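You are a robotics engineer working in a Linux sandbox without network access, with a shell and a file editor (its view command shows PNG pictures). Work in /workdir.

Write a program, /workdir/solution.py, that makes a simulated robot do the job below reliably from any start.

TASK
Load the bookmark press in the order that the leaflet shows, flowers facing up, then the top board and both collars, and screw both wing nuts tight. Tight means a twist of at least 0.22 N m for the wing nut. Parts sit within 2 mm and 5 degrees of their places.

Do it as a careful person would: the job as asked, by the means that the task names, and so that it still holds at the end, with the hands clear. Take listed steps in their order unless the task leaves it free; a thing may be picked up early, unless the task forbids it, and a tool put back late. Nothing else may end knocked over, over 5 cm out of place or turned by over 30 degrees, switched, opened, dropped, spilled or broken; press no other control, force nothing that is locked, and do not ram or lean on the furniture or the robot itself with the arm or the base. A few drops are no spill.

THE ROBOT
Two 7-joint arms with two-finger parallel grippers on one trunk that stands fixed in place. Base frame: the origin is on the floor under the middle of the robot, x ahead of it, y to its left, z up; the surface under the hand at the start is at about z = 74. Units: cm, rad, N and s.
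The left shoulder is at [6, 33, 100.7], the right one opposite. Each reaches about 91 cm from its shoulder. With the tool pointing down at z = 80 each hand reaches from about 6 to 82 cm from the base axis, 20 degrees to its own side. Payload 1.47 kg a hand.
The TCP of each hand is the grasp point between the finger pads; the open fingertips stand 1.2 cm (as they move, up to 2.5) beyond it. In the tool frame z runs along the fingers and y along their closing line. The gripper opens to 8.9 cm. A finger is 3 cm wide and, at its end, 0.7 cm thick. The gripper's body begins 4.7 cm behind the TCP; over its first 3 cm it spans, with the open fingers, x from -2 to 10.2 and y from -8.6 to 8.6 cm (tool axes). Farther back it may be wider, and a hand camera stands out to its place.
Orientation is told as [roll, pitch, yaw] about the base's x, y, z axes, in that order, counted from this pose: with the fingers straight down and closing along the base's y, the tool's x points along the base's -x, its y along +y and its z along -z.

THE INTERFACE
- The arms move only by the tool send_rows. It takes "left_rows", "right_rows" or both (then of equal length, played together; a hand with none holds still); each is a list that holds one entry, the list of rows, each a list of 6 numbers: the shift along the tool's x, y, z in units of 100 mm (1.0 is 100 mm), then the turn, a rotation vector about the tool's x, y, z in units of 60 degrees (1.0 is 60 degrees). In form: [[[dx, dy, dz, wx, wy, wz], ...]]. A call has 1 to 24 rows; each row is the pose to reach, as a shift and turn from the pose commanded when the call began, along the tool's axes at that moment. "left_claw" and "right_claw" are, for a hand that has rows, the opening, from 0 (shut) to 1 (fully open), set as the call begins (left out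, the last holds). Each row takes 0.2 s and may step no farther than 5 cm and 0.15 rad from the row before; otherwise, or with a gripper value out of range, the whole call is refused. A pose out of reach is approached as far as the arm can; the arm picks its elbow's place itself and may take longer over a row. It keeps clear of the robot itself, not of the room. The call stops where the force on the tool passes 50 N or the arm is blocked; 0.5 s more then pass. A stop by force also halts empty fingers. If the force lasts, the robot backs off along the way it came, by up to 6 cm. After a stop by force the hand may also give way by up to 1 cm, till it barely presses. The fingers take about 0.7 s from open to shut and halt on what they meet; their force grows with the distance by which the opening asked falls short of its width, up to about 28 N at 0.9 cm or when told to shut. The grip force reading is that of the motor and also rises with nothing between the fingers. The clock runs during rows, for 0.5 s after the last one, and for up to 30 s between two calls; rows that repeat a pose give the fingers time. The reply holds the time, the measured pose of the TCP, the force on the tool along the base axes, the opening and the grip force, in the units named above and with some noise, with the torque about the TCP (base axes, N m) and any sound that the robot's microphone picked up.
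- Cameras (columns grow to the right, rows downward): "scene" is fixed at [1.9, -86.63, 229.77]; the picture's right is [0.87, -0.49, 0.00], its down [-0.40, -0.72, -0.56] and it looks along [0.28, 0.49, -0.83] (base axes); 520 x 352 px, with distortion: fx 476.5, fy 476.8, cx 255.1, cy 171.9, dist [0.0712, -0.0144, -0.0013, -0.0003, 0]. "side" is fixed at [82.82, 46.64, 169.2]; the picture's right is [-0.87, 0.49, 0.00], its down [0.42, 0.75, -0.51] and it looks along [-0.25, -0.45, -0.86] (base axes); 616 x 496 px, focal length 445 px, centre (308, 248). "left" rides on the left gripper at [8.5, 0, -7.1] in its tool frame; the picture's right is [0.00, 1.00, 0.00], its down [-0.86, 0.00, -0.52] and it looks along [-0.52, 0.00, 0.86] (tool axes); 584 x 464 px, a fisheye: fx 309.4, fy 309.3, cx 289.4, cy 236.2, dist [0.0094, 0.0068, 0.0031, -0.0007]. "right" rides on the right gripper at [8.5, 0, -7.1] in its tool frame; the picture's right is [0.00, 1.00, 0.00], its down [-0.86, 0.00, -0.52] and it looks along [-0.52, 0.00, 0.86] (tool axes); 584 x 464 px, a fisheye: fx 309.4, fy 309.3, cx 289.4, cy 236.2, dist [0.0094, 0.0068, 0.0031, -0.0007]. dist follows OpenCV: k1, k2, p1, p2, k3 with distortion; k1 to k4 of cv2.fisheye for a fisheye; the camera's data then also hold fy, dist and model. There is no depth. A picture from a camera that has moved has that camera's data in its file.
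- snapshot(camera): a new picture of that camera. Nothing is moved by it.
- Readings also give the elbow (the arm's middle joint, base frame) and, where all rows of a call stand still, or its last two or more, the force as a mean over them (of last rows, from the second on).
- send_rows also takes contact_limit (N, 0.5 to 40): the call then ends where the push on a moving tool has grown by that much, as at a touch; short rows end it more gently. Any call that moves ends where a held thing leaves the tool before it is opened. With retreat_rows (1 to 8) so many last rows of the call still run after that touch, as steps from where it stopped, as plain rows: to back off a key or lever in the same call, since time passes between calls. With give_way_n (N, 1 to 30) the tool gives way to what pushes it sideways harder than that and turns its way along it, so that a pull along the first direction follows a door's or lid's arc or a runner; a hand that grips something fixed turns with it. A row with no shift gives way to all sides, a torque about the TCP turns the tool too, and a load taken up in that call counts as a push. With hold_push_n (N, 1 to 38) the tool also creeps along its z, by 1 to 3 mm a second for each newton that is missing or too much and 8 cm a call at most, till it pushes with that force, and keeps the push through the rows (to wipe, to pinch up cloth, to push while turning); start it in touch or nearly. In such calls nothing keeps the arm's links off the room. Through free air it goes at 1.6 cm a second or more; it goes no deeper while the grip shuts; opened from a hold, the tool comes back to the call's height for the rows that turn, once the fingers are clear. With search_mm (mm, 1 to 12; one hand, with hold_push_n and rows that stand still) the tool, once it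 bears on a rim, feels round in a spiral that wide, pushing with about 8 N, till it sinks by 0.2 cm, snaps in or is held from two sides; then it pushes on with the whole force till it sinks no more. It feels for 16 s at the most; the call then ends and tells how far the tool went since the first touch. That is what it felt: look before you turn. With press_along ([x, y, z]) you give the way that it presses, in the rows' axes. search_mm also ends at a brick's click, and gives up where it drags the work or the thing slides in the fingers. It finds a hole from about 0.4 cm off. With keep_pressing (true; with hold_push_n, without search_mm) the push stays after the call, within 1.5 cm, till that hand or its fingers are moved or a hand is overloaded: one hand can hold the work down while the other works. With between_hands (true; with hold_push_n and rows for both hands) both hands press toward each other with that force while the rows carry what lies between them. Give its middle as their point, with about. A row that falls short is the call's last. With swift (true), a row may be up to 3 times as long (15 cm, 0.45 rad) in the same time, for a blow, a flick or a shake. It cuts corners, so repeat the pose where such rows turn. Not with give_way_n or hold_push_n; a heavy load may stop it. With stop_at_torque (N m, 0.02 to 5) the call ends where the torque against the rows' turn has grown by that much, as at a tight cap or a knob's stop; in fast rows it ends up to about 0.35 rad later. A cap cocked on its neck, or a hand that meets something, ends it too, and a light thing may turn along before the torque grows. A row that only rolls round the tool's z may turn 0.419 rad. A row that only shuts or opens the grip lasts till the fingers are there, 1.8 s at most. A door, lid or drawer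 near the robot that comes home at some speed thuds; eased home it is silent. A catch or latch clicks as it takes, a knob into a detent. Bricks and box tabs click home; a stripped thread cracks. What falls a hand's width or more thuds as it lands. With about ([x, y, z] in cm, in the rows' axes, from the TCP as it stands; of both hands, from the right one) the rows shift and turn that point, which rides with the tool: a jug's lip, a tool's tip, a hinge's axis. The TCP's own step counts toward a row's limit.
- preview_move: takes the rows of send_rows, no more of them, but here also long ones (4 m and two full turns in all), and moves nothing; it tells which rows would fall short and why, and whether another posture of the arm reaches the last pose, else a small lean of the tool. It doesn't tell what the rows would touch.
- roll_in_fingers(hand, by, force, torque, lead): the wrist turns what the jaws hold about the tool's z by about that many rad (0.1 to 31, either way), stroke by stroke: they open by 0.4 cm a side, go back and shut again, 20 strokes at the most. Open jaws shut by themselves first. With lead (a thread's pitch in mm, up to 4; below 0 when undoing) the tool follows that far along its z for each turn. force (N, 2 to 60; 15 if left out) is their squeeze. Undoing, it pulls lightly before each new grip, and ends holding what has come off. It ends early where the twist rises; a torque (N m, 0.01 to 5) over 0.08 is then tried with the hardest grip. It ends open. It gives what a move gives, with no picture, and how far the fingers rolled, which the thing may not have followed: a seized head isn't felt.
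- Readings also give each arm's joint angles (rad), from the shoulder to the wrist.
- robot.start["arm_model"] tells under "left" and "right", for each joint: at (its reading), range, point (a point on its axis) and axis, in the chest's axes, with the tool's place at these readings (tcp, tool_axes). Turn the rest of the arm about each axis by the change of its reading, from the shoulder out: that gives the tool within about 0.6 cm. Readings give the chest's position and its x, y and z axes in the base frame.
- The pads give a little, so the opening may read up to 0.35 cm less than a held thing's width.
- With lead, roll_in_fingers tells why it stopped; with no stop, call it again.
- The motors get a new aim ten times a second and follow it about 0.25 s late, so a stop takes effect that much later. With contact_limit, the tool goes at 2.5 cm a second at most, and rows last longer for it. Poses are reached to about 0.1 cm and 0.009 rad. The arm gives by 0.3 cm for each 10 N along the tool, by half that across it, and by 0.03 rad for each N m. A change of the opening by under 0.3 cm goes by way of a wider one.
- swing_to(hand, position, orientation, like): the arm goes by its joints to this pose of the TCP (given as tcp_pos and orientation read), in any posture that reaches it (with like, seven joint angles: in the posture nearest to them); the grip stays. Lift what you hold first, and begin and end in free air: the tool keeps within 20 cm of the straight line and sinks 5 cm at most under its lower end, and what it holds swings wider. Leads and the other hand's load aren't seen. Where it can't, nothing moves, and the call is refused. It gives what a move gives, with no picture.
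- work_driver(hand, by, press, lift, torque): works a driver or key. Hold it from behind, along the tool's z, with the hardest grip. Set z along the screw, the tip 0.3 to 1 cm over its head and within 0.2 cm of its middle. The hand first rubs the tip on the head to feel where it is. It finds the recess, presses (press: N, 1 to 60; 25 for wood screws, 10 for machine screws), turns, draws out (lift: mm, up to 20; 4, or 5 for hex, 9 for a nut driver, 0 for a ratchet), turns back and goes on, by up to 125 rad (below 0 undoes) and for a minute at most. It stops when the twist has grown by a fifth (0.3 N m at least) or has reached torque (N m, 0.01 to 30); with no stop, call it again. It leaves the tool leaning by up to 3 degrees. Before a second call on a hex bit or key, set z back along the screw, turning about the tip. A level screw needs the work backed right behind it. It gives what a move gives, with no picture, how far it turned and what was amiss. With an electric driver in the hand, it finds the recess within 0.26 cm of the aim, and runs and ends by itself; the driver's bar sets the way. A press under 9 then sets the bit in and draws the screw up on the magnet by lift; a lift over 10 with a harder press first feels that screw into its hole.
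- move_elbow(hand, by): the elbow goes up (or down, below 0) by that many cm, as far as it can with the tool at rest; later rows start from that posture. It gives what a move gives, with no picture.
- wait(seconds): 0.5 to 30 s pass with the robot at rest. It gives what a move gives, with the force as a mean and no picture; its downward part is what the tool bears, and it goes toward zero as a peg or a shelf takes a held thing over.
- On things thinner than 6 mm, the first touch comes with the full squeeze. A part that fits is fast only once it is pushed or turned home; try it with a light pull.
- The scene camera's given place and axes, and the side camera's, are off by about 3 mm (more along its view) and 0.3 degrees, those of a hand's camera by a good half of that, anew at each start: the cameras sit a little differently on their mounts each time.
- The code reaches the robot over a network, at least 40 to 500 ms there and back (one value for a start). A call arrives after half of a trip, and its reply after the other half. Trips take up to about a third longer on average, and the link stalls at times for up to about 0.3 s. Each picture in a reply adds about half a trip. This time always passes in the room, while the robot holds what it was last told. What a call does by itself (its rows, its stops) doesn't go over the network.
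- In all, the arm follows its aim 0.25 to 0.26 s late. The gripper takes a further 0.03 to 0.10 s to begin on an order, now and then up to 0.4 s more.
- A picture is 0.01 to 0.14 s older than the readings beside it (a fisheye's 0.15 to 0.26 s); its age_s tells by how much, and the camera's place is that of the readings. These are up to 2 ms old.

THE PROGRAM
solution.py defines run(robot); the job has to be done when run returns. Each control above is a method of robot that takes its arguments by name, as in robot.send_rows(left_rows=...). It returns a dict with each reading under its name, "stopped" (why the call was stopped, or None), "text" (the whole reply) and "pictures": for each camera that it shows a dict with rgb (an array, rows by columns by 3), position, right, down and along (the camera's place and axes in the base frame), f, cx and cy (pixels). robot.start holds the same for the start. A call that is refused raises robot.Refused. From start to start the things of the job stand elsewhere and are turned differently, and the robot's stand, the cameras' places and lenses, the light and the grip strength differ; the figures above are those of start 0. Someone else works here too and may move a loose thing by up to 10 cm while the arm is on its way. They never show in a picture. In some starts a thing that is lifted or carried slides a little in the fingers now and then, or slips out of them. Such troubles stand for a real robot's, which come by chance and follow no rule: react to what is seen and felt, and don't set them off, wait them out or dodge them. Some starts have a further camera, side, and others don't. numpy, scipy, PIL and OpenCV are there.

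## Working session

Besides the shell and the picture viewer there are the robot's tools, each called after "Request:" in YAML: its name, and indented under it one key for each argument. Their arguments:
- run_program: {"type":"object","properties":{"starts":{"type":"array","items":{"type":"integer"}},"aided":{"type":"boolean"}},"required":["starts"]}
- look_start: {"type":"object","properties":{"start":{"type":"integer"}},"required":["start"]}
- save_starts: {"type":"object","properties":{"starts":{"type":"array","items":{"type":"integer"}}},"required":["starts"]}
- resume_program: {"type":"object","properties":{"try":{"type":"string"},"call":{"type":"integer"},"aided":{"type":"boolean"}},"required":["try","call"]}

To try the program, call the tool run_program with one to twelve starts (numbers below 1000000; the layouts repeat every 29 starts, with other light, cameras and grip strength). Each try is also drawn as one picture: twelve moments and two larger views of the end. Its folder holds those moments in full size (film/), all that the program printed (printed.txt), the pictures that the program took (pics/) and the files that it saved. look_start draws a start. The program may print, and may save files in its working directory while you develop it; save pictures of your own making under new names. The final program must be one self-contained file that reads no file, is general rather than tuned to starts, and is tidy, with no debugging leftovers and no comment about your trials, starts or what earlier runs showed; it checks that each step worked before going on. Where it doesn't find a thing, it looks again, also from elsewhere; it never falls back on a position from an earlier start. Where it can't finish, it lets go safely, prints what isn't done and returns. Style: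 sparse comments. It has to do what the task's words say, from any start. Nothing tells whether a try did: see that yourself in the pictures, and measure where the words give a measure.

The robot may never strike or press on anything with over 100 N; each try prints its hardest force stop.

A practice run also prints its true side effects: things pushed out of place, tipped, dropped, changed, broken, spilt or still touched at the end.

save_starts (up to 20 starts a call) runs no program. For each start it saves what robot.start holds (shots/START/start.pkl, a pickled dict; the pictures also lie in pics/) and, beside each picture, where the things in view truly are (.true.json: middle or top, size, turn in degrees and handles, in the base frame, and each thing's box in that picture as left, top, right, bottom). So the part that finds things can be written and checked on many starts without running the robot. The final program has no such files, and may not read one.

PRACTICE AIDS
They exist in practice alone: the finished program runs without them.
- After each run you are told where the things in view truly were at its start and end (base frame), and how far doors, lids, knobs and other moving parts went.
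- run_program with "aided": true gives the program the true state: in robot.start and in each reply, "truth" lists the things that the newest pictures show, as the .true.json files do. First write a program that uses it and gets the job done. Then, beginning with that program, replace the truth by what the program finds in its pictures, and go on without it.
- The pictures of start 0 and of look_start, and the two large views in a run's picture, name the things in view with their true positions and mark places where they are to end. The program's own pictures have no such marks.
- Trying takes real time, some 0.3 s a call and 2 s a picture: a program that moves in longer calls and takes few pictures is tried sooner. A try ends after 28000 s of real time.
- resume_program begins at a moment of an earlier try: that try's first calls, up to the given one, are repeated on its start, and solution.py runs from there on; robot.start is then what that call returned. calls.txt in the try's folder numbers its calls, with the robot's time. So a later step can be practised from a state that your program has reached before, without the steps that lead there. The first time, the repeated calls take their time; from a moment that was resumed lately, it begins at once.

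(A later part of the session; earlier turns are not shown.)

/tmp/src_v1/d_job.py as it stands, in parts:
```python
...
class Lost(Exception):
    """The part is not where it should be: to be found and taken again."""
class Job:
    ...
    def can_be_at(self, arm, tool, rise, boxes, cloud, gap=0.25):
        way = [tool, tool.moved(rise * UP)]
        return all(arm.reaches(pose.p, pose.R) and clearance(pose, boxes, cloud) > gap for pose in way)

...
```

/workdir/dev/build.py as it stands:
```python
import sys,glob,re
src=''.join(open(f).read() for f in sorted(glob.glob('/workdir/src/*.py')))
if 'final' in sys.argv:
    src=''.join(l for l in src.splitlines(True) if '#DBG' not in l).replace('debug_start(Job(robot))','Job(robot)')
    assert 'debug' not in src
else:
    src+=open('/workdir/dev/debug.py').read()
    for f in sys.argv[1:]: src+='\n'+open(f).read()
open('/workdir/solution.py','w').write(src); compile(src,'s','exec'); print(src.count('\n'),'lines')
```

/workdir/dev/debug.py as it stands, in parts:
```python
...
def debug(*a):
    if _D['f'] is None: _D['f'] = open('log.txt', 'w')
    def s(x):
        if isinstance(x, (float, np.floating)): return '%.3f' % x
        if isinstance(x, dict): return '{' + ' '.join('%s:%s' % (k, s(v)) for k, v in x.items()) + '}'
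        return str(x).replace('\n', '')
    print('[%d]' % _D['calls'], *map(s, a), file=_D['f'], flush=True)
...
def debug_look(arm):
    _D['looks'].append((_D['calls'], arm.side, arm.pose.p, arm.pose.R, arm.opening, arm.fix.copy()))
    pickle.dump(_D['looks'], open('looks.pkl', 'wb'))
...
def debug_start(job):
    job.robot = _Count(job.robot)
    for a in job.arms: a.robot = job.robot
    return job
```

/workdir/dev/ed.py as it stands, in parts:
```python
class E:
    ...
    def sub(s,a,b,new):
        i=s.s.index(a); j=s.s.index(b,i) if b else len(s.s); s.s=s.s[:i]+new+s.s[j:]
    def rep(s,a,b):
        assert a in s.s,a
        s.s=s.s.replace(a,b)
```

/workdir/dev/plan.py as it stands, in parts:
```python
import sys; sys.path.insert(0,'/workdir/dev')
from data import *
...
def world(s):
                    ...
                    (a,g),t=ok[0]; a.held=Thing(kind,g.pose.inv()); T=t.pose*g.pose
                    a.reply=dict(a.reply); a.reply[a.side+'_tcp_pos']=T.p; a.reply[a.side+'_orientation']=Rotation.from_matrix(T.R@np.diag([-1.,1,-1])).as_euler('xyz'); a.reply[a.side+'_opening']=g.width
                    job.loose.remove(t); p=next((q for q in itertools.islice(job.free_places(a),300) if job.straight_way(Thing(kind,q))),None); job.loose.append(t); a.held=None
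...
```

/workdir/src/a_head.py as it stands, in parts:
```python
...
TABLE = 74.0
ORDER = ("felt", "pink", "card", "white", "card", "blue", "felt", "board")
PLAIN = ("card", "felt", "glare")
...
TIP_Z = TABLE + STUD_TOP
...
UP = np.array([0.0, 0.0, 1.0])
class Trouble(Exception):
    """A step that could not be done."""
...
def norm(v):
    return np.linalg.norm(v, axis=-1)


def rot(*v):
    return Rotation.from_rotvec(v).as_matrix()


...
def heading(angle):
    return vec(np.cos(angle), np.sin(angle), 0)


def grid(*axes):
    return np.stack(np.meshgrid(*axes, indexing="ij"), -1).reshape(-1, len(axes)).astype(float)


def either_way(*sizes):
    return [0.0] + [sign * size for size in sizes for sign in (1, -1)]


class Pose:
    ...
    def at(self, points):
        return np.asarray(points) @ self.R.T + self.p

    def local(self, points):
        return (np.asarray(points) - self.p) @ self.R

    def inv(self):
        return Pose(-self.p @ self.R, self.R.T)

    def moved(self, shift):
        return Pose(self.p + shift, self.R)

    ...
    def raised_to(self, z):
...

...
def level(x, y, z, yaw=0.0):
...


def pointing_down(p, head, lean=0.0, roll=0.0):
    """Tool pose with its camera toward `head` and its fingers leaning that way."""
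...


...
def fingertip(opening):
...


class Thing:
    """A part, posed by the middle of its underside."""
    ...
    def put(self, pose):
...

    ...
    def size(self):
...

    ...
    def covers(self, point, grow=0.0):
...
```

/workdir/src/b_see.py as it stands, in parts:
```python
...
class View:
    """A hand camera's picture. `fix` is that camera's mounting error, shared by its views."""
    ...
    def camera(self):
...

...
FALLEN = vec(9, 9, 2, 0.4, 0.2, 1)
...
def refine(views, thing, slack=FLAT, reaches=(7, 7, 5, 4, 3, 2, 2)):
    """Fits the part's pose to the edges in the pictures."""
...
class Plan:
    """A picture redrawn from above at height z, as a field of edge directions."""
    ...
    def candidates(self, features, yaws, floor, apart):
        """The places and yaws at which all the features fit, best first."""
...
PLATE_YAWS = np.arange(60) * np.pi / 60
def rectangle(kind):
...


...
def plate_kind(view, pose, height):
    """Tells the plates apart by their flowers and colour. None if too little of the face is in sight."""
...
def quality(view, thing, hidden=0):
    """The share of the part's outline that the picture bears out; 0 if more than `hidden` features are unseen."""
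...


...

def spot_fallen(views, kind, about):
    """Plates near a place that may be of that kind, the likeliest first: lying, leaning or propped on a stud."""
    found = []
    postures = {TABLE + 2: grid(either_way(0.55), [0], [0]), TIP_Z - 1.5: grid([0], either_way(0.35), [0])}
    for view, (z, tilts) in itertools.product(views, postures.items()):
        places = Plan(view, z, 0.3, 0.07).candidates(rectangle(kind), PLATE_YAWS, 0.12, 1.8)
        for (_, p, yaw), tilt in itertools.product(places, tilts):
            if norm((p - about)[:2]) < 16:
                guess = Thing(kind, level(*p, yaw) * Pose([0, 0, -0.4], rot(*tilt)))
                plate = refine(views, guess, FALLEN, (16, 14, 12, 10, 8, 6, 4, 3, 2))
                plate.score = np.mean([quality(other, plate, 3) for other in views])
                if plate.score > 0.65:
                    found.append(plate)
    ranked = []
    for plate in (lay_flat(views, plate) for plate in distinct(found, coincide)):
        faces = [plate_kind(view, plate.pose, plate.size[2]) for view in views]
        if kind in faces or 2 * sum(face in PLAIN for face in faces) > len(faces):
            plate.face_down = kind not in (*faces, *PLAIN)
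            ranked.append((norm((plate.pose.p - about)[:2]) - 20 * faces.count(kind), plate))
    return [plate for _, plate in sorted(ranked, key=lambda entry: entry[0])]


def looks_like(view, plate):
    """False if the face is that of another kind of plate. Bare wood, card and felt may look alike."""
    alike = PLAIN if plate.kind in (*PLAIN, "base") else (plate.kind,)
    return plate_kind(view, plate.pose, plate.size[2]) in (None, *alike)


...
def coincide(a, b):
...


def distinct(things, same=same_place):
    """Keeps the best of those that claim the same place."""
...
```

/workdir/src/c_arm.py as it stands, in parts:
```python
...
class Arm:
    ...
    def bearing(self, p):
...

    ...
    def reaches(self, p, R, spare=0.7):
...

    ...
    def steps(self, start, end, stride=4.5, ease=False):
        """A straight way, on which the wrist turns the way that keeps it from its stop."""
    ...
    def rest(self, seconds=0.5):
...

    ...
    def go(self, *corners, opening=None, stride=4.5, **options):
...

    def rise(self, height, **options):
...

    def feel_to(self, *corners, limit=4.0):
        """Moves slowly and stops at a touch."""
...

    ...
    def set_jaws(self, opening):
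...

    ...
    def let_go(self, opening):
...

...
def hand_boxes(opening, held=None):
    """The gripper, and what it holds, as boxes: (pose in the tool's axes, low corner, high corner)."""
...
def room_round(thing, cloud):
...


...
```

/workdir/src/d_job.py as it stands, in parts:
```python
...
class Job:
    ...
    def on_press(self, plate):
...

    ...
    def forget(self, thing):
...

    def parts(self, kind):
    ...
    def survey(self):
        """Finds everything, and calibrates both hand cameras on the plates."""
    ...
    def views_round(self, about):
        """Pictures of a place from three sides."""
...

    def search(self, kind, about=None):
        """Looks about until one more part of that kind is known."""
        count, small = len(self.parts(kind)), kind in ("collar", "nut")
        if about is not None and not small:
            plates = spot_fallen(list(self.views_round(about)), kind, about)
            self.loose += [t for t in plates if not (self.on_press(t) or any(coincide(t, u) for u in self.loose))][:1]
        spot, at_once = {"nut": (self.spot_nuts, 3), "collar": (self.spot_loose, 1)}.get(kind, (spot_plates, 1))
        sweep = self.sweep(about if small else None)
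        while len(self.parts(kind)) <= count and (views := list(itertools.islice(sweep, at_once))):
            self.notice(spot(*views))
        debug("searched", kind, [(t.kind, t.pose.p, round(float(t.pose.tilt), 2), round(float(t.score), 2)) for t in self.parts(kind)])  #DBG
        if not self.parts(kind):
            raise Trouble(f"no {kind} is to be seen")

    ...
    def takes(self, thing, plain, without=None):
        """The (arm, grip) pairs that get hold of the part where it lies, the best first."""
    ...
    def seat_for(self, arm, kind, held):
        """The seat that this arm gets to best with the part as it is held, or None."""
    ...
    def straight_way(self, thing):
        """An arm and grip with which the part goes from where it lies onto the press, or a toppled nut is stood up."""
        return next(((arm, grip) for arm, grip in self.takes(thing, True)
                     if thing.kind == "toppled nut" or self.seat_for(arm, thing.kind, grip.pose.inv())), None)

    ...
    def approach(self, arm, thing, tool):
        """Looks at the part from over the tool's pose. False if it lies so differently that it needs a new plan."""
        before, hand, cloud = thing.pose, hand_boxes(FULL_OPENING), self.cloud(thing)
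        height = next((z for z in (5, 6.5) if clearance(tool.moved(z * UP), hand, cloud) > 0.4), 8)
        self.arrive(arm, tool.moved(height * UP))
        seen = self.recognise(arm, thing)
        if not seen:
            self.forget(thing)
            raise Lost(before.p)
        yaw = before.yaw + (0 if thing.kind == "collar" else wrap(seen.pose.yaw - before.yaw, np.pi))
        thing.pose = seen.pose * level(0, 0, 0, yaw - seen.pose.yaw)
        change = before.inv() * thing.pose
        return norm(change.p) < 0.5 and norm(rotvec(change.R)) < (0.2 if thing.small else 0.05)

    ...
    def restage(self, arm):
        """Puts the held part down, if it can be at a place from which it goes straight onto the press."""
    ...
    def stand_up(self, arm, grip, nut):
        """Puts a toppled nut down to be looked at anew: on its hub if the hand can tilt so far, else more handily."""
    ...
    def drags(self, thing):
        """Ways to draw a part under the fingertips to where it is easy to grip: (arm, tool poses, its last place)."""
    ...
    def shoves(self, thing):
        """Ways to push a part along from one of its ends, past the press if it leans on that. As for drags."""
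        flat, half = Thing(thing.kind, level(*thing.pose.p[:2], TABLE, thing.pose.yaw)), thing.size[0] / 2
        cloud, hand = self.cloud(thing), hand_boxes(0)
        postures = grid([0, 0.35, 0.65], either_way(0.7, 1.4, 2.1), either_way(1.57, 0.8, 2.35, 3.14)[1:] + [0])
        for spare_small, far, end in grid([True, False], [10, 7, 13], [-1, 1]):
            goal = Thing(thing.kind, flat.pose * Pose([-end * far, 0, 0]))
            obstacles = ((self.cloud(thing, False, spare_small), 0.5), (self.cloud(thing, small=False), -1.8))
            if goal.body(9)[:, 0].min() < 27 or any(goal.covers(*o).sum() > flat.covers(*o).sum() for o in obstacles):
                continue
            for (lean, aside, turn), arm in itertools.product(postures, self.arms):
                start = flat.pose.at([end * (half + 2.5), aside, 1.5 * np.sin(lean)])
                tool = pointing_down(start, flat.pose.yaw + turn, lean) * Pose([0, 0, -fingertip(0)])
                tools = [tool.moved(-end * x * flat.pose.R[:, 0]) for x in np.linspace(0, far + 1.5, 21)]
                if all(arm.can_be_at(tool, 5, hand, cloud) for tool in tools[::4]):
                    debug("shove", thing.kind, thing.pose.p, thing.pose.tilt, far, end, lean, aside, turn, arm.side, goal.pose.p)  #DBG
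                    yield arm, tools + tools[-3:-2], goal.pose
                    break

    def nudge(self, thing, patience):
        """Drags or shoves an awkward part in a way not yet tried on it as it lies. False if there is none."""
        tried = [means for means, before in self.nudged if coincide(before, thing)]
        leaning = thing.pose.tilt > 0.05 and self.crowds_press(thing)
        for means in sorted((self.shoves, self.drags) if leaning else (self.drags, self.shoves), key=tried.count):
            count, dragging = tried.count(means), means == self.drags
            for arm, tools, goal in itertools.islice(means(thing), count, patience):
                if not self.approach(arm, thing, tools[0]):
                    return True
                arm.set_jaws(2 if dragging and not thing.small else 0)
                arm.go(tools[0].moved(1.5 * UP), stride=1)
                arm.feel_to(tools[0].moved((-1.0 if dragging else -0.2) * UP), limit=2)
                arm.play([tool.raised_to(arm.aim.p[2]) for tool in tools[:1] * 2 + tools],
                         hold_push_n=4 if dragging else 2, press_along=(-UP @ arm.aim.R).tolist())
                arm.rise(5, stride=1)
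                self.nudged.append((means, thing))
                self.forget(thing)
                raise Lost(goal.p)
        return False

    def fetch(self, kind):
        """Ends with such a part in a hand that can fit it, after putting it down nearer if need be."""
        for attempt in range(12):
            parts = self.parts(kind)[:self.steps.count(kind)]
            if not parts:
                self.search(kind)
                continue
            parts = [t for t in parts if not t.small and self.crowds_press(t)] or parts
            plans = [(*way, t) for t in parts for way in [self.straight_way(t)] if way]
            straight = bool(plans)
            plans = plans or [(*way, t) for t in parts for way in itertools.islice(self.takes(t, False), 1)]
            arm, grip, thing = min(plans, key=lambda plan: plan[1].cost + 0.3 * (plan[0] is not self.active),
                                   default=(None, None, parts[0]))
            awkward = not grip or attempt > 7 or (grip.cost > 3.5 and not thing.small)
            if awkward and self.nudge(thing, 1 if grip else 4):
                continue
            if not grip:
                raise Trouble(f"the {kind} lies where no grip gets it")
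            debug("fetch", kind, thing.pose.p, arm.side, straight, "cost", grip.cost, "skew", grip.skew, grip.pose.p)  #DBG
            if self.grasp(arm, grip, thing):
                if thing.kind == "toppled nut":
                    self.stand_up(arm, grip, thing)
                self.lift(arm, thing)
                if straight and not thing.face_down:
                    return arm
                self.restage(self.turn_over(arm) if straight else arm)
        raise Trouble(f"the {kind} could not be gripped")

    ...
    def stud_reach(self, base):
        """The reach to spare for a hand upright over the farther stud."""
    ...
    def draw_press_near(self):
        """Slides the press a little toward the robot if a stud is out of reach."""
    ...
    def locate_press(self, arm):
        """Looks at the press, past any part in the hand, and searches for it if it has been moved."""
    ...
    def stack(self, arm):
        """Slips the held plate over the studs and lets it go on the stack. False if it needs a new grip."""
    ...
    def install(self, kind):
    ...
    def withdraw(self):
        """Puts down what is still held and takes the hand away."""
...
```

```bash
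cd /workdir; python - <<'EOF'
import sys; sys.path.insert(0,'/workdir/dev')
from ed import E
with E('src/b_see.py') as e:
    e.sub('def spot_fallen(','def looks_like(','''def guess_fallen(views, kind, about):
    """Poses near a place at which a plate may be lying, leaning or propped on a stud."""
    postures = {TABLE + 2: grid(either_way(0.55), [0], [0]), TIP_Z - 1.5: grid([0], either_way(0.35), [0])}
    for view, (z, tilts) in itertools.product(views, postures.items()):
        places = Plan(view, z, 0.3, 0.07).candidates(rectangle(kind), PLATE_YAWS, 0.12, 1.8)
        for (_, p, yaw), tilt in itertools.product(places, tilts):
            if norm((p - about)[:2]) < 16:
                yield level(*p, yaw) * Pose([0, 0, -0.4], rot(*tilt))


def spot_fallen(views, kind, about, guesses):
    """The plates at those guesses that may be of that kind, either way up, the likeliest first."""
    def facing(pose):
        return [view for view in views if pose.local(view.camera.p)[2] > 6]

    found, ranked = [], []
    for guess in (pose for pose in guesses if len(facing(pose)) > 1):
        plate = refine(facing(guess), Thing(kind, guess), FALLEN, (16, 14, 12, 10, 8, 6, 4, 3, 2))
        plate.score = np.mean([quality(view, plate, 3) for view in facing(guess)])
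        if plate.score > 0.65:
            found.append(plate)
    for plate in (lay_flat(views, plate) for plate in distinct(found, coincide)):
        faces = [plate_kind(view, plate.pose, plate.size[2]) for view in facing(plate.pose)]
        debug("fallen", plate.pose.p, plate.pose.tilt, plate.score, faces)  #DBG
        if kind in faces or 2 * sum(face in PLAIN for face in faces) > len(faces):
            plate.face_down = kind not in (*faces, *PLAIN)
            ranked.append((norm((plate.pose.p - about)[:2]) - 20 * faces.count(kind), plate))
    return [plate for _, plate in sorted(ranked, key=lambda entry: entry[0])]


''')
with E('src/d_job.py') as e:
    e.rep('''    def search(self, kind, about=None):
''','''    def find_fallen(self, kind, about):
        """Plates of that kind near the place, and then those that stand steeply against a side of the press."""
        views = list(self.views_round(about))
        yield from spot_fallen(views, kind, about, guess_fallen(views, kind, about))
        sides = [self.base.pose * level(0, 0, 0, yaw) * Pose([0, -2.9, 0]) for yaw in (0, np.pi)]
        for side in sorted(sides, key=lambda side: side.local(about)[1]) if self.base.covers(about, 6) else ():
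            side = side * Pose([side.local(about)[0], 0, 0])
            guesses = [side * Pose([x, -3.5 / np.tan(tilt), 0], rot(tilt, 0, 0)) * Pose([0, 2.6, 0])
                       for x, tilt in grid(np.arange(-8, 9), [1.0, 1.3, 1.55])]
            yield from spot_fallen(list(self.views_round(side.at([0, -15, 0]))), kind, about, guesses)

    def search(self, kind, about=None):
''')
    e.rep('''            plates = spot_fallen(list(self.views_round(about)), kind, about)
            self.loose += [t for t in plates if not (self.on_press(t) or any(coincide(t, u) for u in self.loose))][:1]
''','''            new = (plate for plate in self.find_fallen(kind, about)
                   if not (self.on_press(plate) or any(coincide(plate, other) for other in self.loose)))
            self.loose += itertools.islice(new, 1)
''')
    e.rep('''                start = flat.pose.at([end * (half + 2.5), aside, 1.5 * np.sin(lean)])
''','''                start = flat.pose.at([end * (half + 2.5), aside * np.cos(thing.pose.tilt), 1.5 * np.sin(lean)])
''')
    e.rep('''    def nudge(self, thing, patience):
''','''    def tip_over(self, plate):
        """Tips a plate that stands steeply away from the press by its upper edge, if a fingertip gets behind that."""
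        across = heading(plate.pose.yaw + np.pi / 2)
        away, cloud = across * np.sign(across @ (plate.pose.p - self.base.pose.p)), self.cloud(plate)
        postures = grid([1.5, 0.9, 0.4], [0, 0.35, 0.65], either_way(1.57) + [np.pi], either_way(3, 6))
        for (depth, lean, turn, x), arm in itertools.product(postures, self.arms):
            foot, edge = sorted(plate.pose.at(grid([x], [-2.6, 2.6], [plate.size[2] / 2])), key=lambda p: p[2])
            start = edge - 3 * away + (1.5 * np.sin(lean) - depth) * UP
            tool = pointing_down(start, plate.pose.yaw + turn, lean) * Pose([0, 0, -fingertip(0)])
            tools = [tool.moved(far * away) for far in np.linspace(0, 4.5 + (foot - edge) @ away, 4)]
            if all(arm.can_be_at(tool, 5, hand_boxes(0), cloud, 0.35) for tool in tools):
                debug("tip over", plate.kind, plate.pose.p, plate.pose.tilt, depth, lean, turn, x, arm.side)  #DBG
                self.arrive(arm, tool.moved(5 * UP))
                arm.set_jaws(0)
                arm.feel_to(*tools)
                arm.rise(5)
                self.forget(plate)
                raise Lost(foot + 2.6 * away)

    def nudge(self, thing, patience):
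''')
    e.rep('''            awkward = not grip or''','''            if thing.pose.tilt > 0.9:
                self.tip_over(thing)
            awkward = not grip or''')
    e.rep('''                raise Trouble(f"the {kind} lies where no grip gets it")
''','''                self.forget(thing)
                raise Lost(thing.pose.p)
''')
EOF
cat > dev/x_mix2.py <<'EOF'
_T = dict(last={}, watch=())
def _start_no():
    import re
    m = re.search(r'start(\d+)', os.getcwd())
    return int(m.group(1)) if m else 1
_rng = np.random.default_rng(_start_no())
def _look(self):
    r = self.robot.snapshot(camera=self.side); debug_look(self)
    tr = r.get('truth') or []
    tr = tr.get('things', tr) if isinstance(tr, dict) else tr
    _T.setdefault('all', []).append((_D['calls'], tr)); pickle.dump(_T['all'], open('truth.pkl', 'wb'))
    for name in _T['watch']:
        s = [(t['name'][-3:], [round(c, 2) for c in t['centre']], round(t.get('yaw', 0))) for t in tr if t['name'].startswith(name)]
        if s and s != _T['last'].get(name): debug('TRUTH', s); _T['last'][name] = s
    return View(r["pictures"][self.side], self.fix, self.pose, self.opening)
Arm.look = _look
def get(job, kind, n=8):
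    for _ in range(n):
        try:
            if job.active.held: job.restage(job.active)
            return job.fetch(kind)
        except Unreached: debug('UNREACHED')
        except Lost as lost:
            debug('LOST', kind, lost.args[0]); job.search(kind, lost.args[0])
    raise Trouble('gave up')
def drop_plate(job, arm, kind):
    job.locate_press(arm)
    if not arm.held: return
    for _ in range(30):
        seat = job.seat_for(arm, kind, arm.held.pose)
        if not seat: return
        where = seat.raised_to(TIP_Z + 0.6) * level(_rng.uniform(-4, 4), _rng.choice([-1, 1]) * _rng.uniform(3.05, 3.9), 0, _rng.uniform(-.04, .04))
        tool = where * arm.held.pose.inv()
        if arm.reaches(tool.p, tool.R): break
    job.arrive(arm, tool)
    debug('INJECT', kind, where.p, 'local', job.base.pose.local(where.p), 'BASE', job.base.pose.p, job.base.pose.yaw)
    arm.let_go(8.8); job.search(kind, where.p)
def drop_nut(job, arm):
    cloud = job.cloud()
    for _ in range(600):
        s = job.base.pose.p + _rng.uniform(5, 20) * heading(_rng.uniform(0, 6.28))
        tool = pointing_down(s + _rng.uniform(7.5, 9) * UP, arm.bearing(s) + _rng.uniform(-1.7, 1.7), 0, _rng.choice([-1, 1]) * _rng.uniform(1.0, 1.25))
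        if 38 < s[0] < 76 and norm((cloud - s)[:, :2]).min() > 4 and arm.reaches(tool.p, tool.R, 3) and arm.can_be_at(tool, 4, hand_boxes(8.8), cloud, 1.5) and norm((tool.at([0, 0, -25]) - arm.shoulder)[:2]) > 30 and 28 < tool.at([0, 0, -25])[0] < 70: break
    else: return
    up = pointing_down(s + 18 * UP, arm.bearing(s)); job.arrive(arm, up)
    if not arm.go(tool.raised_to(up.p[2]), tool):
        debug('INJECT', 'nut', s, 'BASE', job.base.pose.p, job.base.pose.yaw)
        arm.let_go(8.0); arm.rest(1.0); arm.go(tool.raised_to(up.p[2]), up); job.search('nut', s)
    else: arm.go(tool.raised_to(up.p[2]), up)
def run(robot):
    job = debug_start(Job(robot)); job.survey(); out = []
    try:
        for stage in range(8):
            kind = job.steps[0]; _T['watch'] = [dict(card='corr', board='top').get(kind, kind)] if stage > 4 else []
            if stage > 4:
                job.draw_press_near()
                try: drop_plate(job, get(job, kind), kind)
                except Lost as lost: job.search(kind, lost.args[0])
                arm = get(job, kind); debug('GOT', kind); out.append(kind)
                try: done = job.stack(arm)
                except Lost as lost: done = False; job.search(kind, lost.args[0])
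                if not done: job.install(kind)
            else: job.install(kind)
            job.steps.pop(0)
    except (Trouble, Unreached, robot.Refused) as t:
        out.append(f'FAILED {kind}: {t}'); debug('FAILED', kind, t)
    try:
        _T['watch'] = ['wing']; job.on_stud = {e: ['collar'] for e in (-1, 1)}
        arm = get(job, 'nut'); spare = [t.pose.p for t in job.parts('nut')[:1]]; _parts = Job.parts; job.steps = ['nut']
        Job.parts = lambda self, kind: [t for t in _parts(self, kind) if all(norm((t.pose.p - p)[:2]) > 1.5 for p in spare)]
        for i in range(3):
            try: drop_nut(job, arm)
            except Lost as lost: job.search('nut', lost.args[0])
            arm = get(job, 'nut', 6); debug('GOT', 'nut'); out.append('nut')
    except (Trouble, Unreached, robot.Refused) as t:
        out.append(f'FAILED nut: {t}'); debug('FAILED', 'nut', t)
    print(out); job.withdraw()
EOF
cat > /tmp/t.py <<'EOF'
import sys; sys.path.insert(0,'/workdir/dev')
from plan import *
import collections
class Hit(Exception): pass
def arrive(self,arm,t): raise Hit
Job.arrive=arrive
C=collections.Counter()
for s in range(29):
  for stage,tilt in ((5,.95),(6,1.0),(6,1.3),(7,1.1),(7,1.55)):
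    rng=np.random.default_rng(s+stage); job=world(s)
    if job.stud_reach(job.base.pose)<1.2: continue
    job.loose=[t for t in job.loose if t.small]; job.layers=list(ORDER[:stage]); h=job.top-74
    foot=max(2.9,2.6+h/np.tan(tilt))
    w=Thing(ORDER[stage],job.base.pose*level(0,0,0,np.pi*rng.integers(2))*Pose([rng.uniform(-4,4),-foot,0],rot(tilt,0,0))*Pose([0,2.6,0]),1); job.loose.append(w)
    try: job.tip_over(w); C[stage,tilt,0]+=1
    except Hit: C[stage,tilt,1]+=1
print(sorted(C.items()))
C=collections.Counter()
for s in range(29):
  for k in range(4):
    rng=np.random.default_rng(s*9+k); job=world(s); job.loose=[]; job.layers=list(ORDER); job.on_stud={e:['collar'] for e in (-1,1)}
    while 1:
        w=Thing('toppled nut',level(*job.base.pose.p+rng.uniform(3,22)*heading(rng.uniform(0,6.28)),rng.uniform(0,6.28)),1)
        if room_round(w,job.cloud())>1: break
    job.loose=[w]; way=job.straight_way(w) or next(job.takes(w,False),None)
    if not way: C['drag' if next(job.drags(w),None) else 'none']+=1; continue
    a,g=way; T=w.pose*g.pose; a.reply=dict(a.reply); a.reply[a.side+'_tcp_pos']=T.p; a.reply[a.side+'_orientation']=Rotation.from_matrix(T.R@np.diag([-1.,1,-1])).as_euler('xyz'); a.reply[a.side+'_opening']=3.8
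    a.rise=lambda *a,**k:None
    def sd(arm,place):
        tool=place*arm.held.pose.inv(); low=min((tool*p).at(grid(*zip(lo,hi)))[:,2].min() for p,lo,hi in hand_boxes(3.8)[:3])
        C[bool(g.plain),bool(job.straight_way(arm.held.put(place))),round(low-74,1)]+=1; job.loose.append(arm.held.put(place))
    job.set_down=sd; t0=time.time()
    try: job.stand_up(a,g,w)
    except Lost: pass
    if time.time()-t0>5: print(s,time.time()-t0)
print(C)
EOF
time python /tmp/t.py
```

```text
[((5, 0.95, 1), 28), ((6, 1.0, 1), 28), ((6, 1.3, 1), 28), ((7, 1.1, 1), 28), ((7, 1.55, 1), 28)]
Counter({(True, True, np.float64(1.6)): 69, (False, True, np.float64(7.2)): 23, 'drag': 17, (False, True, np.float64(7.0)): 4, (False, True, np.float64(6.5)): 3})
real	0m44.132s
user	0m44.101s
sys	0m0.220s
```

```bash
cd /workdir; python dev/build.py dev/x_mix2.py
```

```text
2041 lines
```

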